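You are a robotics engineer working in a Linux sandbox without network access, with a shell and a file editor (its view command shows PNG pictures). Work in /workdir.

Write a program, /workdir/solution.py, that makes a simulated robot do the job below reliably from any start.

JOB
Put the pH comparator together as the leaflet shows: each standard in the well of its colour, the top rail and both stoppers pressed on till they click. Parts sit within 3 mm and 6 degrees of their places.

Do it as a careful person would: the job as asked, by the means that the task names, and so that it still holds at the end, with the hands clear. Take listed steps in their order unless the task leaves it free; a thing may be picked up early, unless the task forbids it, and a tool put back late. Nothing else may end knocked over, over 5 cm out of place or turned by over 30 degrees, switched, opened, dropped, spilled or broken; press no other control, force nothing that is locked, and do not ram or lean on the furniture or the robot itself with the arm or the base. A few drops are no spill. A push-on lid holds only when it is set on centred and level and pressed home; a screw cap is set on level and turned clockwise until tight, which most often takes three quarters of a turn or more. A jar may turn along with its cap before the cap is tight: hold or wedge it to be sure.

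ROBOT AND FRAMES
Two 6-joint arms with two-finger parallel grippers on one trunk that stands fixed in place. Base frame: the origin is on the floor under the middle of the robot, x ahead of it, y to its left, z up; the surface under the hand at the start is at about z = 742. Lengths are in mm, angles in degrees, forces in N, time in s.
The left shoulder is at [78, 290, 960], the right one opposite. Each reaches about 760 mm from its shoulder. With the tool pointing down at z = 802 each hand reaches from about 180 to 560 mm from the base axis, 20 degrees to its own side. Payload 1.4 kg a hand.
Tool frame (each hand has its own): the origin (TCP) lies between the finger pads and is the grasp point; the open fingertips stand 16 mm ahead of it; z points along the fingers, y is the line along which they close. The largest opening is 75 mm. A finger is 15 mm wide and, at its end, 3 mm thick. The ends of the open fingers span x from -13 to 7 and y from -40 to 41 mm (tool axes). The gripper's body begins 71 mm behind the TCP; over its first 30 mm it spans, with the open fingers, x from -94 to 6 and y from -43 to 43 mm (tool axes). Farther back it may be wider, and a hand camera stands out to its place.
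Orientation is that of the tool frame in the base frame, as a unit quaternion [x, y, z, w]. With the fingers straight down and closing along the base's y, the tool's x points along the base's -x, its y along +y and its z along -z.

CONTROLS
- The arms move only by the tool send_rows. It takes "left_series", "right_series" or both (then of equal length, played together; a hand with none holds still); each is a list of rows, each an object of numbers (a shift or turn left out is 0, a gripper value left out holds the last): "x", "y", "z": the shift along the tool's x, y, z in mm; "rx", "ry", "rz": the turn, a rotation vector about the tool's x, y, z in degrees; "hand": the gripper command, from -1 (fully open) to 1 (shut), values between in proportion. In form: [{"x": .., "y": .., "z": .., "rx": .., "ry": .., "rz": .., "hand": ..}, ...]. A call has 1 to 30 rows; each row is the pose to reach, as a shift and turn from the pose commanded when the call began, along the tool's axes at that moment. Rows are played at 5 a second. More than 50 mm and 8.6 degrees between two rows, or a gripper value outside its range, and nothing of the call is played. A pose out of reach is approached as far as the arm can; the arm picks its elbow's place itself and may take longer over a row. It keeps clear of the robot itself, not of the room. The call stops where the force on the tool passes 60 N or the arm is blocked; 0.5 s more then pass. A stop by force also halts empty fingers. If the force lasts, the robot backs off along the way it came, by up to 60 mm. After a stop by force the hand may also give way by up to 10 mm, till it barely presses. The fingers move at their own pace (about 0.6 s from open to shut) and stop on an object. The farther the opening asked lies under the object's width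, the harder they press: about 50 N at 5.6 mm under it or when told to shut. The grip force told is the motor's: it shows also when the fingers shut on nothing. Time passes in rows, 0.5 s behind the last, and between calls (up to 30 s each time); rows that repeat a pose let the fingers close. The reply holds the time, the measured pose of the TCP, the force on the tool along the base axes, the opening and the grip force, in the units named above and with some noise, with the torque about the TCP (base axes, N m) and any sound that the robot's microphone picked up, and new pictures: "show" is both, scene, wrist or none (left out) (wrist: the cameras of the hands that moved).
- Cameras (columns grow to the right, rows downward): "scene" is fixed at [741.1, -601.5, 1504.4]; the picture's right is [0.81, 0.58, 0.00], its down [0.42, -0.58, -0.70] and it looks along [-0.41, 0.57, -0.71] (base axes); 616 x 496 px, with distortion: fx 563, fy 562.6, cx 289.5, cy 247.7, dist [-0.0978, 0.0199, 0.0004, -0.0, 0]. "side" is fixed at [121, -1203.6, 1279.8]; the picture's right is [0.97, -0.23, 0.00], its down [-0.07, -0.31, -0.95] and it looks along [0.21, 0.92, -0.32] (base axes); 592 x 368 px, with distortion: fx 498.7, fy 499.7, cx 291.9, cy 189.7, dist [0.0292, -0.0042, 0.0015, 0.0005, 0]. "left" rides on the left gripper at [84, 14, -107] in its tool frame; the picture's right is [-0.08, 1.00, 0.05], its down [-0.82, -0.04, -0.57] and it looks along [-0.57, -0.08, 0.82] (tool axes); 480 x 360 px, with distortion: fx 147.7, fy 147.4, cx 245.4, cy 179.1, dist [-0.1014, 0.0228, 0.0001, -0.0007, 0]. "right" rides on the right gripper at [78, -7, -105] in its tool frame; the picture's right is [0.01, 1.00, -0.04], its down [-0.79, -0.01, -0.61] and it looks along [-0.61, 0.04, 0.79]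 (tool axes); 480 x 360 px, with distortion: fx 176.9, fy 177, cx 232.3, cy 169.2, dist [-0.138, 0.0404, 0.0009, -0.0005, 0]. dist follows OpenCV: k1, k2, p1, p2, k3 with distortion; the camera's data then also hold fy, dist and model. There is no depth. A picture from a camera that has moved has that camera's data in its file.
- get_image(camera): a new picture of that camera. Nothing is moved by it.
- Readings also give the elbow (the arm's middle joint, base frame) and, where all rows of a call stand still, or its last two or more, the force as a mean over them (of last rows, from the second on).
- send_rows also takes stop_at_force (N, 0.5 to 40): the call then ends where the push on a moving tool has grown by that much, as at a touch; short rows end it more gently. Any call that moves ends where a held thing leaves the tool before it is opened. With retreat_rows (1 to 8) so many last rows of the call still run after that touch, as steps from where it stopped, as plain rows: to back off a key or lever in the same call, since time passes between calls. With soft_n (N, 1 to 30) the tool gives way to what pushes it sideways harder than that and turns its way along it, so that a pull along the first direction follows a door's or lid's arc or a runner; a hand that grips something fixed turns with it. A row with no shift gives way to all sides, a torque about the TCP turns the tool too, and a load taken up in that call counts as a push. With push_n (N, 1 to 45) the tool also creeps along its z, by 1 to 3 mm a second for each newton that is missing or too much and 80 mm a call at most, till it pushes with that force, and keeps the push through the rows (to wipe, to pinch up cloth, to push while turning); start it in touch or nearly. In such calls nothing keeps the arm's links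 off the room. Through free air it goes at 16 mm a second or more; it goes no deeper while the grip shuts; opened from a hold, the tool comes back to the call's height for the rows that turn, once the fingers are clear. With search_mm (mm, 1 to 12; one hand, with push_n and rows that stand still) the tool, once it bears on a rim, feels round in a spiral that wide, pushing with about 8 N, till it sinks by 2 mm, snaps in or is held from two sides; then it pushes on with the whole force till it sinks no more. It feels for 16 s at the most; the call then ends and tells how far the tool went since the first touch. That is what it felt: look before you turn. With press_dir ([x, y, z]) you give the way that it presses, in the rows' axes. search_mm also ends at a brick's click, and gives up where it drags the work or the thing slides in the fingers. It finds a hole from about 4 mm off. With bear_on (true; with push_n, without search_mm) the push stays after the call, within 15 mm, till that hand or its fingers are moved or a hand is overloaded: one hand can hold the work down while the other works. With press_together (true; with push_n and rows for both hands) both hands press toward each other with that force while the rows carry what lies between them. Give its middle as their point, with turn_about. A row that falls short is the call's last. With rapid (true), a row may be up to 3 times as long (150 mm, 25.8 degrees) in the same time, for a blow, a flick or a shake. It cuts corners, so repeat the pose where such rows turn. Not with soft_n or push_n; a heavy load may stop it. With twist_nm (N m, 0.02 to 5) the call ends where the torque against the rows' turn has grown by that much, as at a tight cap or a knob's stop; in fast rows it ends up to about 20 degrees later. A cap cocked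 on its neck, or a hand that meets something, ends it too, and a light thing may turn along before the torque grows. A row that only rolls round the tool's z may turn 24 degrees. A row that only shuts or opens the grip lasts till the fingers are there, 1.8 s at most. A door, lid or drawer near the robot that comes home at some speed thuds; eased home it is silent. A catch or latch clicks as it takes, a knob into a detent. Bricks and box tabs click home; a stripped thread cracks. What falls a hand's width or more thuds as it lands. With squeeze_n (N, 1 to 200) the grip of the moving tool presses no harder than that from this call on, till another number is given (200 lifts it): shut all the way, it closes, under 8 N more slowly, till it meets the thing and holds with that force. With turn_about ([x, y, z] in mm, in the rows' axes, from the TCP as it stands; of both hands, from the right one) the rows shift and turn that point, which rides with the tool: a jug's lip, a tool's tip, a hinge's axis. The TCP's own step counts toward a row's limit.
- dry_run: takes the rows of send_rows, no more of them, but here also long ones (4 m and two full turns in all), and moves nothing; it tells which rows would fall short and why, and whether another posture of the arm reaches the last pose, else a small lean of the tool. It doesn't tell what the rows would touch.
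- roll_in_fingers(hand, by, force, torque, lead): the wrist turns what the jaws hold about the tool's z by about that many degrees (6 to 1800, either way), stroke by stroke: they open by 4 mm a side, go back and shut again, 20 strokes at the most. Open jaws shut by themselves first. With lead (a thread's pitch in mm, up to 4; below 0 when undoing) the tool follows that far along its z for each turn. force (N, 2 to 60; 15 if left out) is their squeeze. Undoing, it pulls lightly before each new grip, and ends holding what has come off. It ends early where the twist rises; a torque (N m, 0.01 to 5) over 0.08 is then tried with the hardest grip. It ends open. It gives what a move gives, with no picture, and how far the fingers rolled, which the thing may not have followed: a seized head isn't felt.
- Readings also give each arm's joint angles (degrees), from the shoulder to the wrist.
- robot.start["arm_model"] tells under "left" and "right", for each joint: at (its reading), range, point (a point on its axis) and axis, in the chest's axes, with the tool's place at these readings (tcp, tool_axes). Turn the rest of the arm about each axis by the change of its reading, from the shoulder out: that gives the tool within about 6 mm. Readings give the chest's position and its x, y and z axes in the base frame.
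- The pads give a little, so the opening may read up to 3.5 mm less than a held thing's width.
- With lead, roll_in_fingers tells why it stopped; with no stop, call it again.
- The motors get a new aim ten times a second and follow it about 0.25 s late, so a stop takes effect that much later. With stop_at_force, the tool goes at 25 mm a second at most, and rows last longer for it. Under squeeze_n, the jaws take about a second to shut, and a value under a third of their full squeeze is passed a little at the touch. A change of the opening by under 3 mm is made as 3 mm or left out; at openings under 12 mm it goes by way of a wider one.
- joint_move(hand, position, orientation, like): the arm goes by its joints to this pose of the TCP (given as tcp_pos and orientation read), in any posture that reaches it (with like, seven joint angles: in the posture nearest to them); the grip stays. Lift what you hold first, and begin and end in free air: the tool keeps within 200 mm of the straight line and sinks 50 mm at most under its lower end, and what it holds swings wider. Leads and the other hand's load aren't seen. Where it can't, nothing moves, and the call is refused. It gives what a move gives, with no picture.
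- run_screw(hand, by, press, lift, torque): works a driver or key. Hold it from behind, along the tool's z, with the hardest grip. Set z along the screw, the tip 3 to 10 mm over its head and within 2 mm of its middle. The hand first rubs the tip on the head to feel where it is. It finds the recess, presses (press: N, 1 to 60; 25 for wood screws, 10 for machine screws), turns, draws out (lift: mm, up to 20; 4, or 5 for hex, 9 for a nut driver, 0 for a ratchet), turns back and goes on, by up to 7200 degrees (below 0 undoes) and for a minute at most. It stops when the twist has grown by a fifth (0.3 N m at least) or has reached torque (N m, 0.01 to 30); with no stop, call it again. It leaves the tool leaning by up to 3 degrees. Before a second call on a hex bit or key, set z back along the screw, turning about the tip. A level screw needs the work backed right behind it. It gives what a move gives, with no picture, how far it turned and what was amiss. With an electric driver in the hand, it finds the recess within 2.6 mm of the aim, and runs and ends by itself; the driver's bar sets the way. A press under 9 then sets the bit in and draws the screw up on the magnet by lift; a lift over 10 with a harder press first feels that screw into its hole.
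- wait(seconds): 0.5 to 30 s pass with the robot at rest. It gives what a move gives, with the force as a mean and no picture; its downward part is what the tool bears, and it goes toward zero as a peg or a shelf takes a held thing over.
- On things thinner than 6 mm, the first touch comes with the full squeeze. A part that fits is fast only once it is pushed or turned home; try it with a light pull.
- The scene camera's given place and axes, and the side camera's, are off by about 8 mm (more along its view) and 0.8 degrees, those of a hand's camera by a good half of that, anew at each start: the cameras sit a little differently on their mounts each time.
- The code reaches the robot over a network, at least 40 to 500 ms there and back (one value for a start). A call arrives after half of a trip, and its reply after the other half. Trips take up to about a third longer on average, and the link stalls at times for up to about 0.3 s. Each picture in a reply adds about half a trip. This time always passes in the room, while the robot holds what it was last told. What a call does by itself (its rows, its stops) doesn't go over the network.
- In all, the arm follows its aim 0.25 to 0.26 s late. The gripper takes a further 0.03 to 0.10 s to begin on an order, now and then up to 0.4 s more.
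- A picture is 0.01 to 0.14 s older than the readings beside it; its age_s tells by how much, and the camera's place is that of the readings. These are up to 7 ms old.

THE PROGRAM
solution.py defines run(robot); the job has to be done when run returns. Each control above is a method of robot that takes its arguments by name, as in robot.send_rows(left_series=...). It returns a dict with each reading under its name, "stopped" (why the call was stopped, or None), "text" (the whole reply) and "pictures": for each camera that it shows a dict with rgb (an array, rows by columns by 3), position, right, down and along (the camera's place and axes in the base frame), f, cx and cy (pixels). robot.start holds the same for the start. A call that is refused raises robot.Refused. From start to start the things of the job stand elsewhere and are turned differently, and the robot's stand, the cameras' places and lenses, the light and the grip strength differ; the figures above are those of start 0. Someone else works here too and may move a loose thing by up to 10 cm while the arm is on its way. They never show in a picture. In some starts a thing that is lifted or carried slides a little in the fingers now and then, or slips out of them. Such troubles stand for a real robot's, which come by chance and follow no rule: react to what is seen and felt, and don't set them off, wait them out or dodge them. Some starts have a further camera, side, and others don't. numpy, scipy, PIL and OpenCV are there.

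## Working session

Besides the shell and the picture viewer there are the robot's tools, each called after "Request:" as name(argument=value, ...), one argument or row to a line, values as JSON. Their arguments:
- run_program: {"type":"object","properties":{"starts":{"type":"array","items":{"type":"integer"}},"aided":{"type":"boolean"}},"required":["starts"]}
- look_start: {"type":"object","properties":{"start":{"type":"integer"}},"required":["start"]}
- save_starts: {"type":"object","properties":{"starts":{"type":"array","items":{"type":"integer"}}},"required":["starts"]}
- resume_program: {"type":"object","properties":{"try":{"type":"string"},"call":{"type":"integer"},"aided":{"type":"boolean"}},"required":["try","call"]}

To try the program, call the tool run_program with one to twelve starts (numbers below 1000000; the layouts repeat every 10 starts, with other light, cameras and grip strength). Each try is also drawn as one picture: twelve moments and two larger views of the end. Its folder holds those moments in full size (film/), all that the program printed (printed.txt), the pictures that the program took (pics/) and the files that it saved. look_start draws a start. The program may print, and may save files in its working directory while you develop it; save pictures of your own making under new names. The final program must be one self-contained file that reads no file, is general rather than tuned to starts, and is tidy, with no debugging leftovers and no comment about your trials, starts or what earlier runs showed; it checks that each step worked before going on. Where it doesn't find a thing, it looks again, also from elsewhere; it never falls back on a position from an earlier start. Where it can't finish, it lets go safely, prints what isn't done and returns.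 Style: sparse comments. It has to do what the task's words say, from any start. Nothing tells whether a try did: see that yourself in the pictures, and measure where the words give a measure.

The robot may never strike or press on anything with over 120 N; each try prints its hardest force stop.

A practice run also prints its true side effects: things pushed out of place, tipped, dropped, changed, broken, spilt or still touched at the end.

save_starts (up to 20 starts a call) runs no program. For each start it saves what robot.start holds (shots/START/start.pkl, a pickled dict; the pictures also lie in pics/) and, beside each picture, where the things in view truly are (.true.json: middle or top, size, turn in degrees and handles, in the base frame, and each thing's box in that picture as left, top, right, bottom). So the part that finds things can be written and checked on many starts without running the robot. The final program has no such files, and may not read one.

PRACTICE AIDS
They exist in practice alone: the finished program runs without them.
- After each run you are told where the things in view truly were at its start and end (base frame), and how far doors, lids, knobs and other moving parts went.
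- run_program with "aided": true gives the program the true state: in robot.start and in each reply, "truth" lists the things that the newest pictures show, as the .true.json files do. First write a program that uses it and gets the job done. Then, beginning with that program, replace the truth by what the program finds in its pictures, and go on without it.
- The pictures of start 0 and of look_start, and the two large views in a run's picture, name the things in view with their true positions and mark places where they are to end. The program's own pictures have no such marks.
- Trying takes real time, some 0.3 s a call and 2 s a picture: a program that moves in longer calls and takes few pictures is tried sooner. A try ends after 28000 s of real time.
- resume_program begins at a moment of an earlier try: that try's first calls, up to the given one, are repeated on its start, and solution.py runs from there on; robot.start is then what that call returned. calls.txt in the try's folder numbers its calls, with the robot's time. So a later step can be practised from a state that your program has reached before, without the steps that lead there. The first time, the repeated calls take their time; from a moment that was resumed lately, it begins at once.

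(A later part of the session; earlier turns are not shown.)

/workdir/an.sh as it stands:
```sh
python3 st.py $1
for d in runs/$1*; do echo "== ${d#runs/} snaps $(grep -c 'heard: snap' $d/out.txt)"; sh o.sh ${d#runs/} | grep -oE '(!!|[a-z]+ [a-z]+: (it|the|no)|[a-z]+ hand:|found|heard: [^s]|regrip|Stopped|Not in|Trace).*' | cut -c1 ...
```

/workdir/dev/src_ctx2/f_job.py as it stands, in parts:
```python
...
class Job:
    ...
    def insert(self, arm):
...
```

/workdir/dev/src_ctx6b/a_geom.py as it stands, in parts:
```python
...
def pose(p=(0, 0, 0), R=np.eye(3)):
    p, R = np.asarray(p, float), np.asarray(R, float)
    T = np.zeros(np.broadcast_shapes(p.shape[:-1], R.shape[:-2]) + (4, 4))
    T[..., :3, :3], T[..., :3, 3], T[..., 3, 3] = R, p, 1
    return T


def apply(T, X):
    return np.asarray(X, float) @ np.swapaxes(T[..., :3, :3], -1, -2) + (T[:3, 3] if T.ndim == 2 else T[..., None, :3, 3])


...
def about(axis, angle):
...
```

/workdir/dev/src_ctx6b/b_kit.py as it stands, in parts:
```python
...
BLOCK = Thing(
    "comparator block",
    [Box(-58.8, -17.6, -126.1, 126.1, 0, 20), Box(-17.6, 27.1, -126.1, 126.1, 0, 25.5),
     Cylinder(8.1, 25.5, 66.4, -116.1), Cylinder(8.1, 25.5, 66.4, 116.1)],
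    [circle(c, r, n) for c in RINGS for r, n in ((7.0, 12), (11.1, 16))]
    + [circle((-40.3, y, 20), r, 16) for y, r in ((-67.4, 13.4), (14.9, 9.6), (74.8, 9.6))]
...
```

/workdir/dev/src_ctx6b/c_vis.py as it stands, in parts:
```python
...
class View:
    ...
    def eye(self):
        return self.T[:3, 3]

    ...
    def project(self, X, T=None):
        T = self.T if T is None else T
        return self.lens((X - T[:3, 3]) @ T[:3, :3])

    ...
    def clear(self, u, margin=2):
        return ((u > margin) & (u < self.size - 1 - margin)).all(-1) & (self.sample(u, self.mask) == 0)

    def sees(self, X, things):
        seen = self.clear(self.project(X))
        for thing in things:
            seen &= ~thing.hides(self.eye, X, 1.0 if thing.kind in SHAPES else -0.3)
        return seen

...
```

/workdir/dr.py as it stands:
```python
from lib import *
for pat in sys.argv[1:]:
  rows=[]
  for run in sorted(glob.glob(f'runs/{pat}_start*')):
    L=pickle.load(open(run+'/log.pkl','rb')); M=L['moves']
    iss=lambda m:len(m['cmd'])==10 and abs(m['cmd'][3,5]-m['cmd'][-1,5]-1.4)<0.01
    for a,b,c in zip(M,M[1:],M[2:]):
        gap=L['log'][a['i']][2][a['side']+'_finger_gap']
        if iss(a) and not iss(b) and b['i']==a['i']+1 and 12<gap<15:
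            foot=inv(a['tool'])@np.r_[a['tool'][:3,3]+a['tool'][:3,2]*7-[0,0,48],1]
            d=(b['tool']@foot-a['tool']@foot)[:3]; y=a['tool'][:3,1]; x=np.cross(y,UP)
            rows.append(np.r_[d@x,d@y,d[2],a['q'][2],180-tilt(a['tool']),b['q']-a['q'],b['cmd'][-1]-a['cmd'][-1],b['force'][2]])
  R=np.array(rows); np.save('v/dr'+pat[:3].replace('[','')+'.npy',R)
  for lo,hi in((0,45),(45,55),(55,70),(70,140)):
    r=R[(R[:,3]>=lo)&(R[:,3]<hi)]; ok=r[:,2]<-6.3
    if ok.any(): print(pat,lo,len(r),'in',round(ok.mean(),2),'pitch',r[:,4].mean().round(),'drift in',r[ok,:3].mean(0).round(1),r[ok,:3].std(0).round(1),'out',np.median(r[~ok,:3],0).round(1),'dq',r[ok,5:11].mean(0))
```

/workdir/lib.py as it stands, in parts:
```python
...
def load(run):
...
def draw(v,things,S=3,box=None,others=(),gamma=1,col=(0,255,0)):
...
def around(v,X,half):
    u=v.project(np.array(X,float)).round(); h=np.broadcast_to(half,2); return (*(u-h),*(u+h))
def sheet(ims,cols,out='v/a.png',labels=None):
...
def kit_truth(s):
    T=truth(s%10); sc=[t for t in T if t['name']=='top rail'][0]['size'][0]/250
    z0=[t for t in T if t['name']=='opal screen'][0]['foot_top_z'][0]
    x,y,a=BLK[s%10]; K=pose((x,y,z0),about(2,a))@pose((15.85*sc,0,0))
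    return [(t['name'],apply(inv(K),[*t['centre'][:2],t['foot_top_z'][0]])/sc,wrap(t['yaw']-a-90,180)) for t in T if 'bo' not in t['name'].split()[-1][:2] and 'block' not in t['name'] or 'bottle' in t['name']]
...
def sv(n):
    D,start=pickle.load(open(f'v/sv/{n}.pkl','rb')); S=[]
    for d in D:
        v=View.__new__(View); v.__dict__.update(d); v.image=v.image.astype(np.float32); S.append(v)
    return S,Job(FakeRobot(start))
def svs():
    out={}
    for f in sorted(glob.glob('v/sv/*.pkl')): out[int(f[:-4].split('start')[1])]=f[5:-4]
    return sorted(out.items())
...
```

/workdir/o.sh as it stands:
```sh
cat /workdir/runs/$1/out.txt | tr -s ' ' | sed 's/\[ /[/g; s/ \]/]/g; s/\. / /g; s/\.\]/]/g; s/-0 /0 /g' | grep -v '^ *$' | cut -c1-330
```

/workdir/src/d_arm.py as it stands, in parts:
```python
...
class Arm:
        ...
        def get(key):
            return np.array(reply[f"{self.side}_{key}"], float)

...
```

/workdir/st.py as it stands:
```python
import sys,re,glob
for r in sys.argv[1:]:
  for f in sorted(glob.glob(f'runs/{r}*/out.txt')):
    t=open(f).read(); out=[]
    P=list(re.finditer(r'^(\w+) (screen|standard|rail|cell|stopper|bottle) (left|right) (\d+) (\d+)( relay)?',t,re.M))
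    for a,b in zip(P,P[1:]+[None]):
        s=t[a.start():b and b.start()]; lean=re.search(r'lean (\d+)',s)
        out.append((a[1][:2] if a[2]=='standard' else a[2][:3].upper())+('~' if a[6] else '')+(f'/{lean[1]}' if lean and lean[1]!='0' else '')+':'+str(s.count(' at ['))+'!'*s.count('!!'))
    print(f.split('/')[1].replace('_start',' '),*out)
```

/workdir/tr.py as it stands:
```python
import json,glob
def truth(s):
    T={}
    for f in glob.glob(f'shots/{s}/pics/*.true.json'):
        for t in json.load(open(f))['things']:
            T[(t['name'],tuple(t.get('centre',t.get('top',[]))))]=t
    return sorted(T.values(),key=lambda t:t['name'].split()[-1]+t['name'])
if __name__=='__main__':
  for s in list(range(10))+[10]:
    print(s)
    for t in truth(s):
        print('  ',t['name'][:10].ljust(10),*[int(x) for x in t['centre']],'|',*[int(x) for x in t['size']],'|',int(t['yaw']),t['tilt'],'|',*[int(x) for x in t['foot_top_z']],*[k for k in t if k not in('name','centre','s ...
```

```bash
cd /workdir && cp -r src dev/src_ctx7a; sh an.sh 032 20; python3 dr.py 032 | tail -8; sh o.sh 032_start34 | sed -n '/^top rail/,$p' | cut -c1-260 | head -90
```

```text
032 33 SCR/27:1 pu~:1 pu:1 bl:1 te:1 gr:6 ye:1 or:2 re:1 RAI/12:2 CEL:3 CEL:1 STO:1 STO:1 BOT:1
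032 34 SCR:1 pu:1 bl:1 te:1 gr:1 ye:1 or:1 re:1 RAI:0 RAI~/36:1 RAI~/44:1 RAI:1
032 36 SCR:1 pu:1 bl:1 te:2 gr:1 ye:1 or:2 re:1 RAI:0 RAI:1 CEL:1 CEL:1 STO:1 STO:1 BOT:1
032 37 SCR:1 pu:1 bl:1 te:1 gr:1 ye:2 or:4 re:1 RAI:2 RAI:12! RAI:1 CEL:1 CEL:2 STO:1 STO:1 BOT:1
032 38 SCR:1 pu:1 bl:6 te:1 gr:1 ye:1 or:1 re:2 RAI:4 RAI/3:3 CEL:1 CEL:2 STO:1 STO:1 BOT:1
032 40 SCR:2 pu:1 bl:2 te:2 gr:1 ye:1 or:1 re:1 RAI:1 CEL:1 CEL:1 STO:1 STO:1 BOT:1
== 032_start33 snaps 3
 1 Not in place: middle cell|
== 032_start34 snaps 0
 1 top rail: it isn't where it was| 1 found [-164 82 10] 90 -176| 1 found [-159 45 5] 90 -174| 1 found [-87 48 5] 0 4| 1 top rail: it isn't in its place| 1 found [47 -27 -1] 0 -181| 1 top rail: no hand can take it from there| 1 found [47 -3 -0] 0 -181| 1 top rail: no hand can take it from there| 1 found [47 -3 1] 0 -181| 1 top rail: no hand can take it from there| 1 found [47 -3 1] 0 -181| 1 top rail: no hand can take it from there| 1 found [47 -3 1] 0 -181| 1 top rail: no hand can take it from there| 1 found [47 -3 1] 0 -181| 1 top rail: no hand can take it from there| 1 found [47 -3 1] 0 -181| 1 top rail: no hand can take it from there| 1 found [47 -3 1] 0 -181|
== 032_start36 snaps 3
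 1 right hand: the part slipped out| 1 found [-153 15 13] 1 7|
== 032_start37 snaps 3
 1 top rail: it isn't in its place| 1 found [3 47 67] 0 -182| 1 !! it won't go in| 1 found [-133 -28 13] 0 0|
== 032_start38 snaps 3
 1 top rail: it isn't in its place| 1 found [0 0 68] 0 0|
== 032_start40 snaps 3

032 45 23 in 0.35 pitch 37.0 drift in [ 0.6 -0.3 -7.7] [0.4 0.4 0.4] out [ 1.3 -0.9 -3.4] dq [-0.02  0.48  0.87 -1.43 -0.08 -0.09]
032 55 11 in 0.82 pitch 27.0 drift in [ 0.6 -0.1 -7.4] [0.5 0.4 0.8] out [ 1.2 -1.1 -3.3] dq [-0.02  0.5   0.82 -1.44 -0.06 -0.07]
032 70 27 in 0.67 pitch 31.0 drift in [ 0.2 -0.1 -7.9] [0.4 0.4 0.7] out [ 0.8 -0.2 -3.7] dq [-0.01  0.72  0.8  -1.57 -0.02 -0.06]
top rail left 7 9 0.9 check [-0.8 0.1 -0.7] 0.2 0.68 top rail: it isn't where it was
found [-164 82 10] 90 -176
top rail left 38 47 relay 0.8 check [-0.3 0 -0.3] 0.34 0.69 0.8 gap 10.7 off [0 0.3 -0.4]
 lean 36 2.8 0.9 
 in hand [-0.3 2.2 -0.4 1.1 0.7 -0.5] 0.68 0.46 2.1 1.3 at [-0.2 1.2 2.5 -0.2 1.2 1.4] then [0.3 -0.1 -0.3 0.1 -0.1 0.4] 0 [-4.9 0.7 1.9] 
 released, block [-0.1 -0.2 0.1]
found [-159 45 5] 90 -174
top rail right 0 57 relay 1.2 check [0.2 0 -0.1] 0.46 0.73 0.6 gap 10.8 off [-0.4 -0.4 -0.2]
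 lean 44 3.3 1.8 
 in hand [0 0 0 0 -0.1 0] 0.74 0.69 0.8 at [-0.5 -0.2 1.9 -0.6 -0.2 2.7] then [0.7 -2.4 1.7 0.7 -2.5 -1.4] 0 [-0.8 0.3 3] 
 released, block [0.3 -0.2 -0]
found [-87 48 5] 0 4
top rail left 0 10 0.5 check [0.2 0 0.2] 0.6 0.58 1.6 0.8 gap 19.2 off [0 0.6 -1.1]
 lean 0 5.7 5.0 0.8 
 in hand [0.1 1.4 0.1 -0.2 0 -0.1] 0.37 0.67 3.7 1.8 2.8 2.5 1.7 1.1 at [0.9 0.2 13.1 0.9 0.2 12.7] then [1.7 -1.1 5.8 2.3 -1.1 4.6] 9 [0.1 -0.5 1.1] then [2.7 -1.5 4.9 2.9 -1.5 2.9] 9 [1.6 -3.2 5.6] 
 released, block [-0.2 -0.2 -0]
 lifts [2 2] 0.29 0.67
 lifts [-0.1 -0.1] 0.63 0.67
 lifts [-0.2 -0.2] 0.55 0.67
 lifts [-0.2 -0.2] 0.52 0.67
top rail: it isn't in its place
found [47 -27 -1] 0 -181
top rail: no hand can take it from there
found [47 -3 -0] 0 -181
top rail: no hand can take it from there
found [47 -3 1] 0 -181
top rail: no hand can take it from there
found [47 -3 1] 0 -181
top rail: no hand can take it from there
found [47 -3 1] 0 -181
top rail: no hand can take it from there
found [47 -3 1] 0 -181
top rail: no hand can take it from there
found [47 -3 1] 0 -181
top rail: no hand can take it from there
found [47 -3 1] 0 -181
top rail: no hand can take it from there
Stopped: the top rail couldn't be put in.
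Not in place: top rail, middle cell, outer cell, middle stopper, outer stopper, indicator bottle
```

View /workdir/runs/032_start34/film.png

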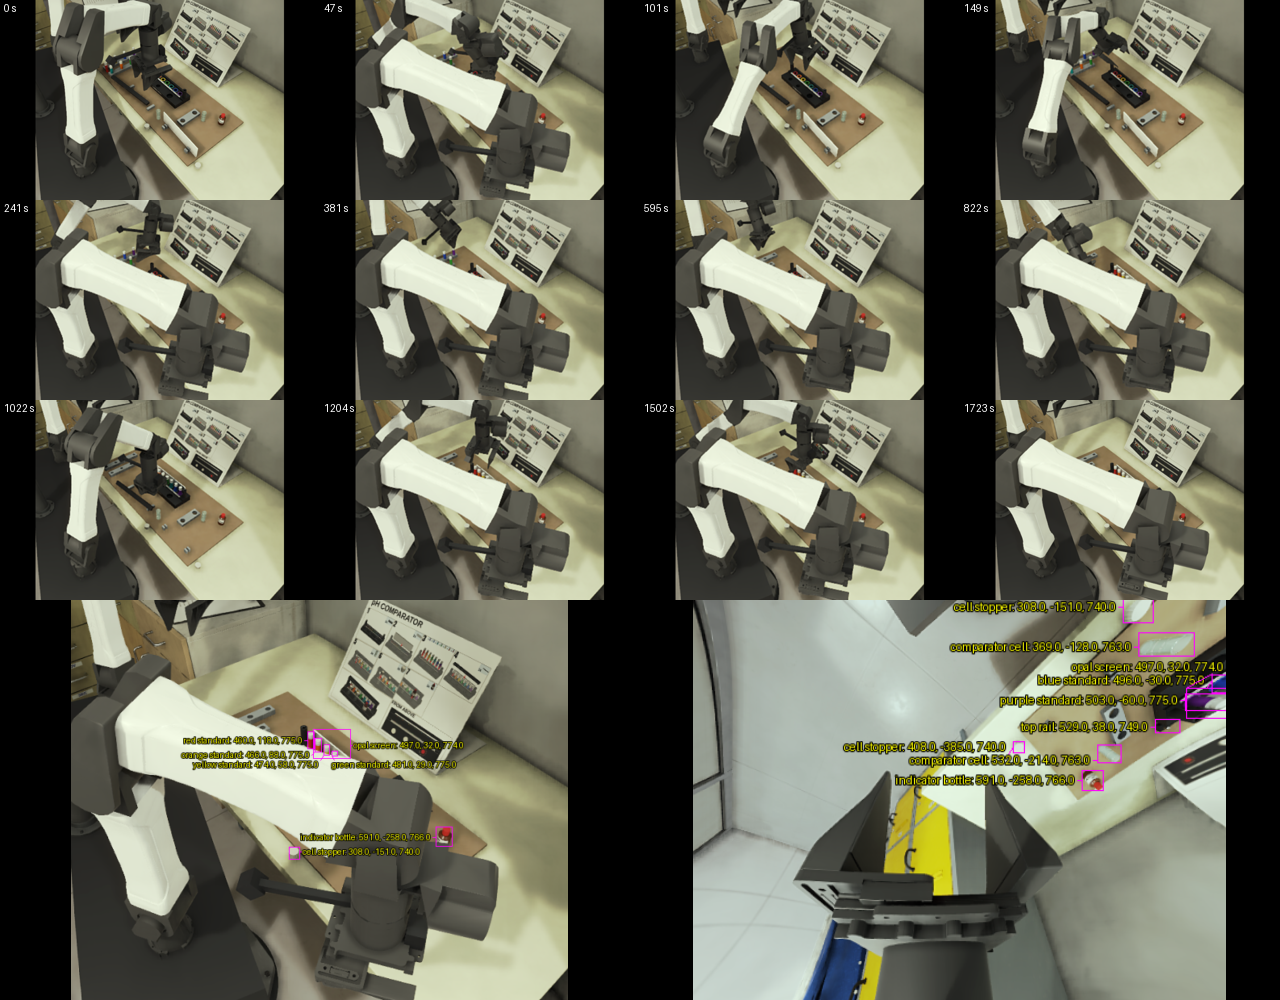

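```bash
cd /workdir && cat > t.py <<'EOF'
from lib import *
L,V,arms=load('runs/032_start34')
for k,v in enumerate(V):
    if k>60 and k<125: print(k,v.i,v.side[0],v.held,v.eye.round(),(apply(v.parts['top rail'],[0,0,10]).round() if 'top rail' in v.parts else None),end=' | ')
EOF
python3 t.py
```

```text
61 234 l yellow standard [-118.   42.  166.] [-156.   82.   13.] | 62 242 l None [-119.   44.  186.] [-156.   82.   13.] | 63 246 l None [-128.  355.  165.] [-156.   82.   13.] | 64 255 l orange standard [-119.   72.  201.] [-156.   82.   13.] | 65 257 l orange standard [-118.   72.  167.] [-156.   82.   13.] | 66 265 l None [-120.   72.  187.] [-156.   82.   13.] | 67 269 l None [-150.  387.  179.] [-156.   82.   13.] | 68 278 l red standard [-111.   83.  217.] [-156.   82.   13.] | 69 280 l red standard [-111.   84.  182.] [-156.   82.   13.] | 70 288 l None [-111.   84.  199.] [-156.   82.   13.] | 71 291 l None [-159.  208.  189.] [-156.   82.   13.] | 72 294 l None [-156.   82.  236.] None | 73 296 l None [-86. 162. 234.] None | 74 298 l None [-86.   2. 235.] None | 75 300 l None [-224.   37.  234.] None | 76 302 l None [-210.  161.  234.] None | 77 305 l None [-162.  204.  128.] [-164.   82.   10.] | 78 314 l top rail [-103.  165.  110.] [-146.   42.   88.] | 79 316 l top rail [-104.  166.   52.] [-146.   43.   31.] | 80 324 l None [-164.   74.  235.] None | 81 326 l None [-101.  148.  235.] None | 82 329 l None [-74. -38. 236.] None | 83 331 l None [-210.   -0.  235.] None | 84 333 l None [-211.  121.  234.] None | 85 335 l None [-229.   35.  204.] None | 86 337 l None [-135.   30.  204.] None | 87 339 l None [-47.  40. 206.] None | 88 341 l None [-38. 133. 206.] None | 89 343 l None [-149.  143.  206.] None | 90 345 l None [-239.  157.  205.] None | 91 347 l None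 [-258.  269.  206.] None | 92 349 l None [-163.  251.  204.] None | 93 351 l None [-50. 240. 204.] None | 94 353 l None [-55. 337. 206.] None | 95 355 l None [-174.  339.  207.] None | 96 357 l None [-248.  302.  206.] None | 97 361 r None [ -76. -374.  205.] None | 98 363 r None [-168. -380.  205.] None | 99 365 r None [-269. -370.  204.] None | 100 367 r None [-282. -270.  205.] None | 101 369 r None [-175. -279.  204.] None | 102 371 r None [ -84. -276.  205.] None | 103 373 r None [ -85. -179.  205.] None | 104 375 r None [-177. -179.  206.] None | 105 377 r None [-284. -182.  206.] None | 106 381 r None [-166.   51.  190.] [-159.   45.    5.] | 107 391 r top rail [-208.   42.  172.] [-130.   43.   87.] | 108 393 r top rail [-208.   42.  116.] [-132.   44.   31.] | 109 403 r None [-133.   43.  234.] None | 110 405 r None [-124.  -64.  236.] None | 111 407 r None [-203.  -39.  235.] None | 112 411 l None [-94. 146. 236.] None | 113 413 l None [-203.  122.  234.] None | 114 416 l None [-80. 161. 199.] [-87.  48.   5.] | 115 427 l top rail [ 15. 110. 215.] [-0. -1. 90.] | 116 429 l top rail [ 14. 110. 215.] [ 2. -1. 93.] | 117 442 l None [-94. -58. 225.] [-0. -0. 68.] | 118 444 l None [-117.   40.  176.] [-0. -0. 68.] | 119 447 l None [ -1.   1. 234.] None | 120 449 l None [ 71.  80. 236.] None | 121 452 l None [-54.  50. 235.] None | 122 455 l None [-70. -78. 236.] None | 123 458 l None [-97. 106. 235.] None | 124 460 l None [-47.  68. 236.] None | 
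```

```bash
cd /workdir && cat > t.py <<'EOF'
from lib import *
L,V,arms=load('runs/032_start34')
ims=[];lab=[]
for k in (72,77,79,80,106,108,109,111,112,114,116,117):
    v=V[k]; ims.append(draw(v,[],S=1.3,box=(80,40,400,280),gamma=0.7)); lab.append(k)
sheet(ims,3,labels=lab)
EOF
python3 t.py
```

```text
(no output)
```

View /workdir/v/a.png

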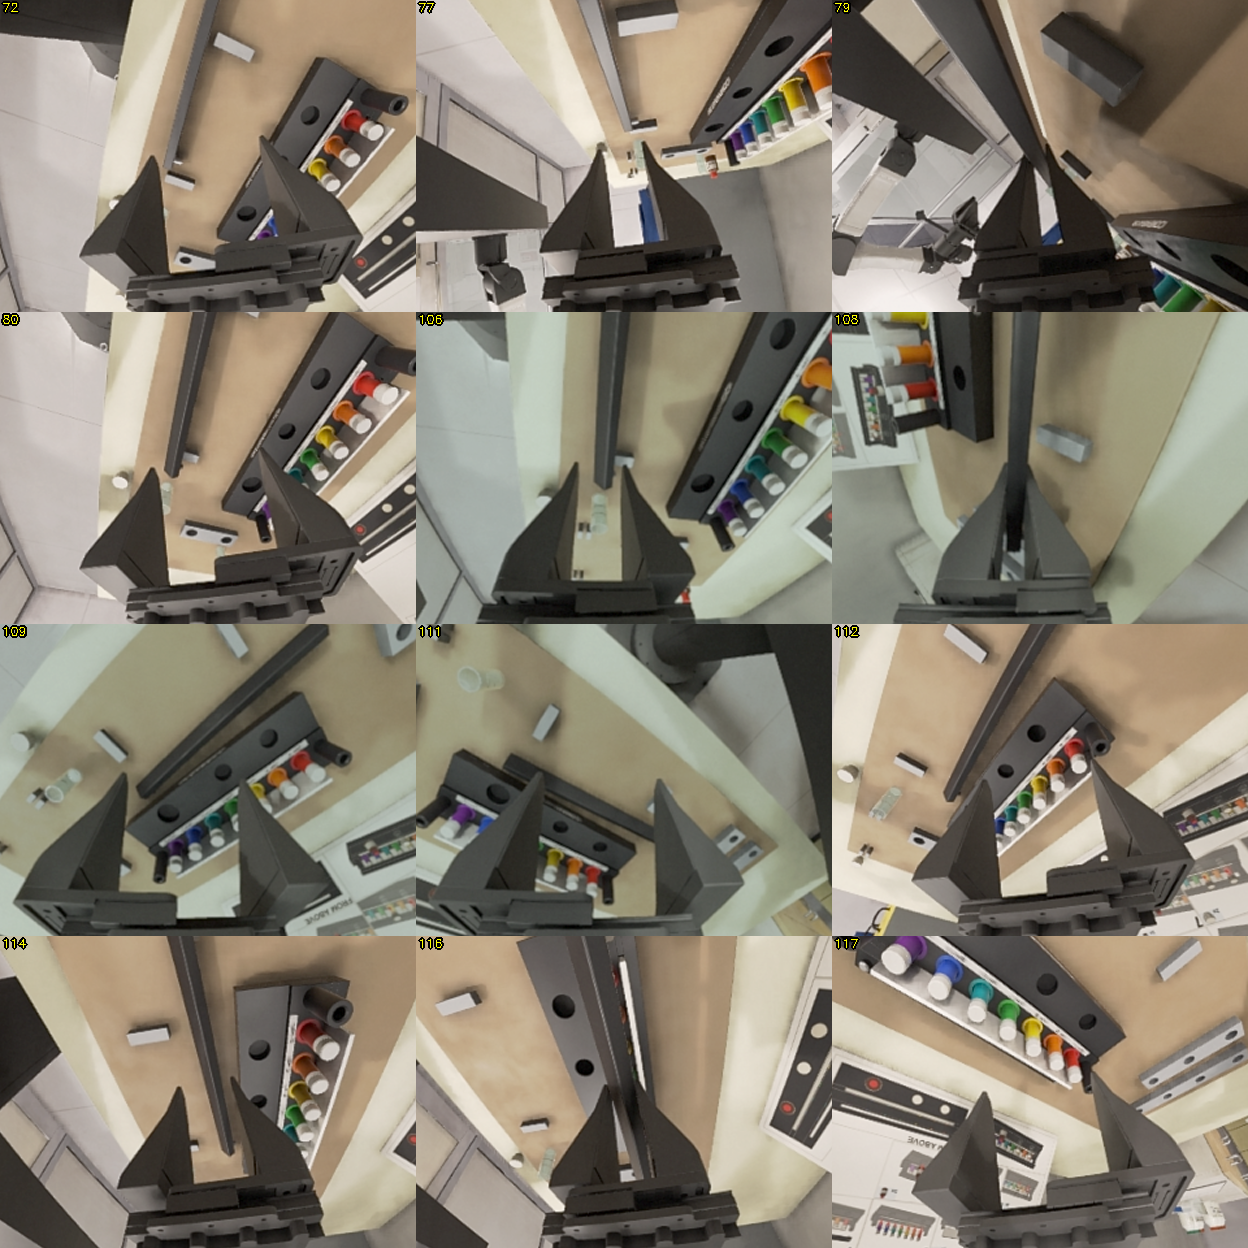

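```bash
cd /workdir && cat > t.py <<'EOF'
from lib import *
L,V,arms=load('runs/032_start34')
ims=[];lab=[]
for ks,kp in ((range(72,78),77),(range(80,107),106),(range(109,115),114),(range(119,130),None)):
    T=V[kp].parts['top rail'] if kp else pose((47,-3,-9))
    c=[]
    for k in ks:
        v=V[k]
        for e in (-116,116):
            X=apply(T,(0,e,10))
            if v.clear(v.project(X[None]),15)[0]: c.append((norm(v.eye-X),k,e,X))
    for d,k,e,X in sorted(c,key=lambda a:a[0])[:6]:
        ims.append(draw(V[k],[],S=5,box=around(V[k],X,21),gamma=0.6)); lab.append(f'{k} {e}')
    while len(ims)%6: ims.append(ims[-1]*0); lab.append('')
    print(T.round(2))
sheet(ims,6,labels=lab)
EOF
python3 t.py
```

```text
[[   0.      0.07   -1.   -153.55]
 [  -0.     -1.     -0.07   82.31]
 [  -1.      0.      0.     10.34]
 [   0.      0.      0.      1.  ]]
[[   0.01    0.1    -1.   -148.81]
 [  -0.05   -0.99   -0.1    46.1 ]
 [  -1.      0.05   -0.      5.17]
 [   0.      0.      0.      1.  ]]
[[  1.    -0.06  -0.   -86.99]
 [  0.06   1.     0.01  47.96]
 [  0.    -0.01   1.    -4.81]
 [  0.     0.     0.     1.  ]]
[[ 1.  0.  0. 47.]
 [ 0.  1.  0. -3.]
 [ 0.  0.  1. -9.]
 [ 0.  0.  0.  1.]]
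```

View /workdir/v/a.png

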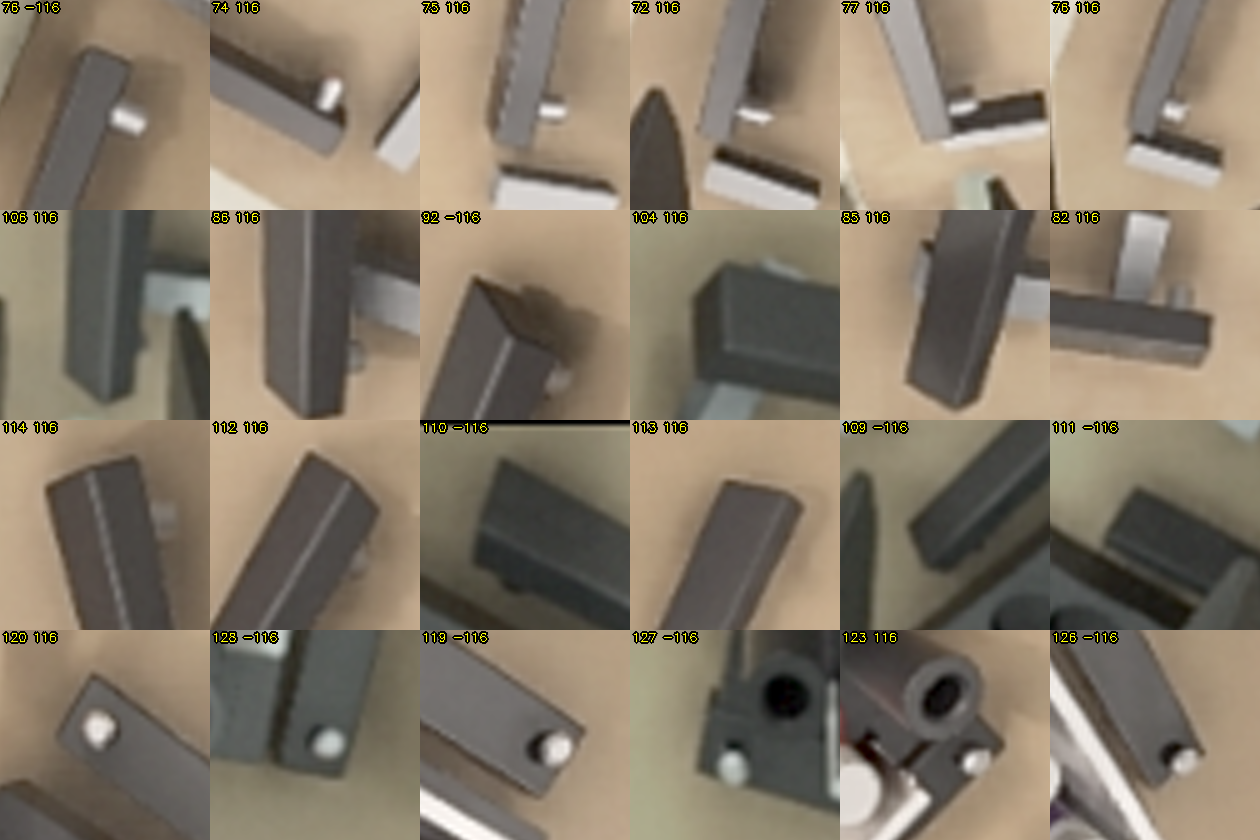

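```bash
cd /workdir && cat > t.py <<'EOF'
from lib import *
ims=[];lab=[]
done=set()
for s,n in svs():
    if s%10 in done: continue
    done.add(s%10)
    S,job=sv(n); nm,p,y=[t for t in kit_truth(s) if t[0]=='top rail'][0]
    t=[t for t in truth(s%10) if t['name']=='top rail'][0]
    print(s,p.round(),round(y),t.get('tilt'),t['foot_top_z'])
    T=pose(p,about(2,y)); c=[]
    for k,v in enumerate(S):
        for e in (-116,116):
            X=apply(T,(0,e,10))
            if v.clear(v.project(X[None]),25)[0] and v.sees(X[None],[BLOCK])[0]: c.append((norm(v.eye-X),k,e,X))
    for d,k,e,X in sorted(c,key=lambda a:a[0])[:3]:
        ims.append(draw(S[k],[],S=3.5,box=around(S[k],X,29),gamma=0.6)); lab.append(f'{s} {e}')
sheet(ims,6,labels=lab)
EOF
python3 t.py
```

```text
1 [-173.   99.    0.] 10 0 [741.0, 762.0]
2 [-147.   -7.    3.] 0 0 [740.0, 761.0]
3 [-108.  212.   -8.] -88 2 [745.0, 774.0]
4 [-155.   81.    0.] 8 2 [738.0, 765.0]
5 [-130.   16.    3.] 0 0 [756.0, 777.0]
6 [-150.   11.    3.] 7 0 [755.0, 776.0]
7 [-137.   83.    0.] 14 1 [739.0, 765.0]
8 [-138.   20.    2.] 0 0 [744.0, 765.0]
9 [-152.   25.    3.] -5 0 [744.0, 766.0]
20 [-140.   14.    3.] -2 0 [753.0, 774.0]
```

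View /workdir/v/a.png

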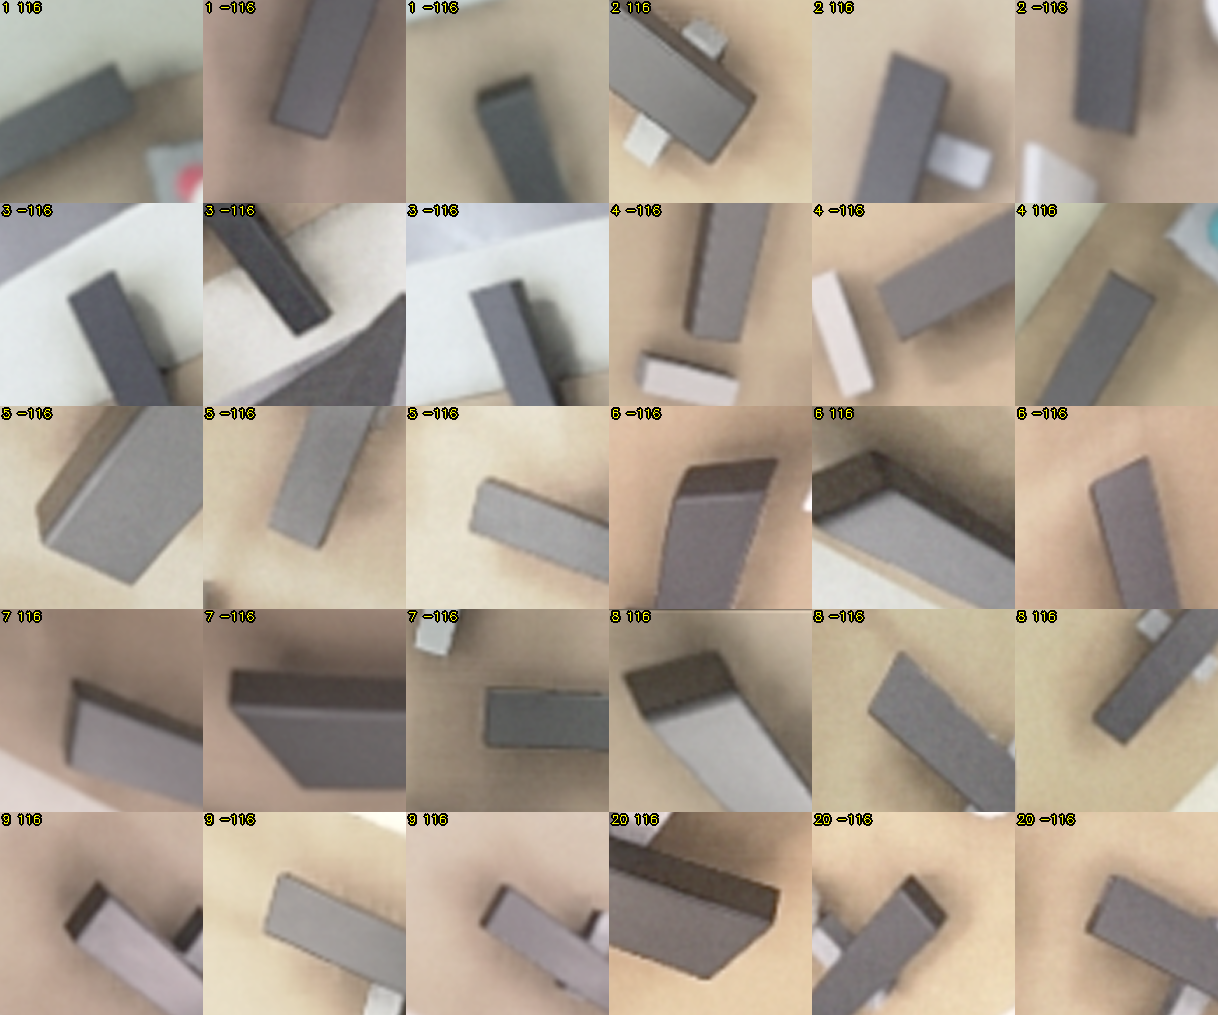

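```bash
cd /workdir && for d in runs/0{17,18,19,20,21,22,23,24,25,26,27,31,32}_*; do [ -f $d/out.txt ] && echo "${d#runs/} picks $(grep -c 'gap .* off' $d/out.txt) $(grep -B30 -E 'slipped out|left the tool|leaves the' $d/out.txt | grep -oE '^[a-z]+ (screen|standard|rail|cell|stopper|bottle) (left|right)|slipped out' | grep -B1 'slipped out' | tr '\n' ' ')"; done 2>/dev/null | cut -c1-150; python3 - <<'EOF'
import sys; sys.path.insert(0,'/workdir')
from lib import *
for s in range(10):
    print(s,[(p.round().tolist(),round(y)) for n,p,y in kit_truth(s) if 'screen' in n])
EOF
```

```text
017_start1 picks 0 
017_start2 picks 0 
017_start3 picks 0 
017_start4 picks 0 
018_start4 picks 7 
018_start5 picks 8 
019_start6 picks 10 top rail left slipped out 
019_start7 picks 14 
019_start8 picks 4 
019_start9 picks 1 
020_start4 picks 8 
021_start4 picks 0 
022_start4 picks 4 
023_start3 picks 1 
023_start4 picks 1 
024_start16 picks 2 
024_start17 picks 2 
025_start4 picks 13 
026_start1 picks 15 
026_start5 picks 14 
026_start6 picks 14 
026_start8 picks 16 
026_start9 picks 18 top rail right slipped out slipped out 
027_start20 picks 14 
027_start21 picks 18 
027_start22 picks 16 
027_start23 picks 12 
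027_start24 picks 15 
027_start27 picks 13 
031_start23 picks 16 
031_start25 picks 14 
031_start27 picks 0 
031_start29 picks 15 
031_start31 picks 16 
031_start32 picks 15 
032_start33 picks 15 
032_start34 picks 11 
032_start36 picks 15 top rail right slipped out 
032_start37 picks 16 
032_start38 picks 15 
032_start40 picks 14 
0 [([-176.0, -236.0, 0.0], 3)]
1 [([-157.0, -243.0, 0.0], 0)]
2 [([-156.0, -245.0, 0.0], 0)]
3 [([-152.0, -260.0, 0.0], 13)]
4 [([-141.0, -248.0, 0.0], -4)]
5 [([-156.0, -244.0, 0.0], 0)]
6 [([-160.0, -232.0, 0.0], -5)]
7 [([-157.0, -244.0, 0.0], 0)]
8 [([-158.0, -243.0, 0.0], 0)]
9 [([-156.0, -244.0, 0.0], 0)]
```

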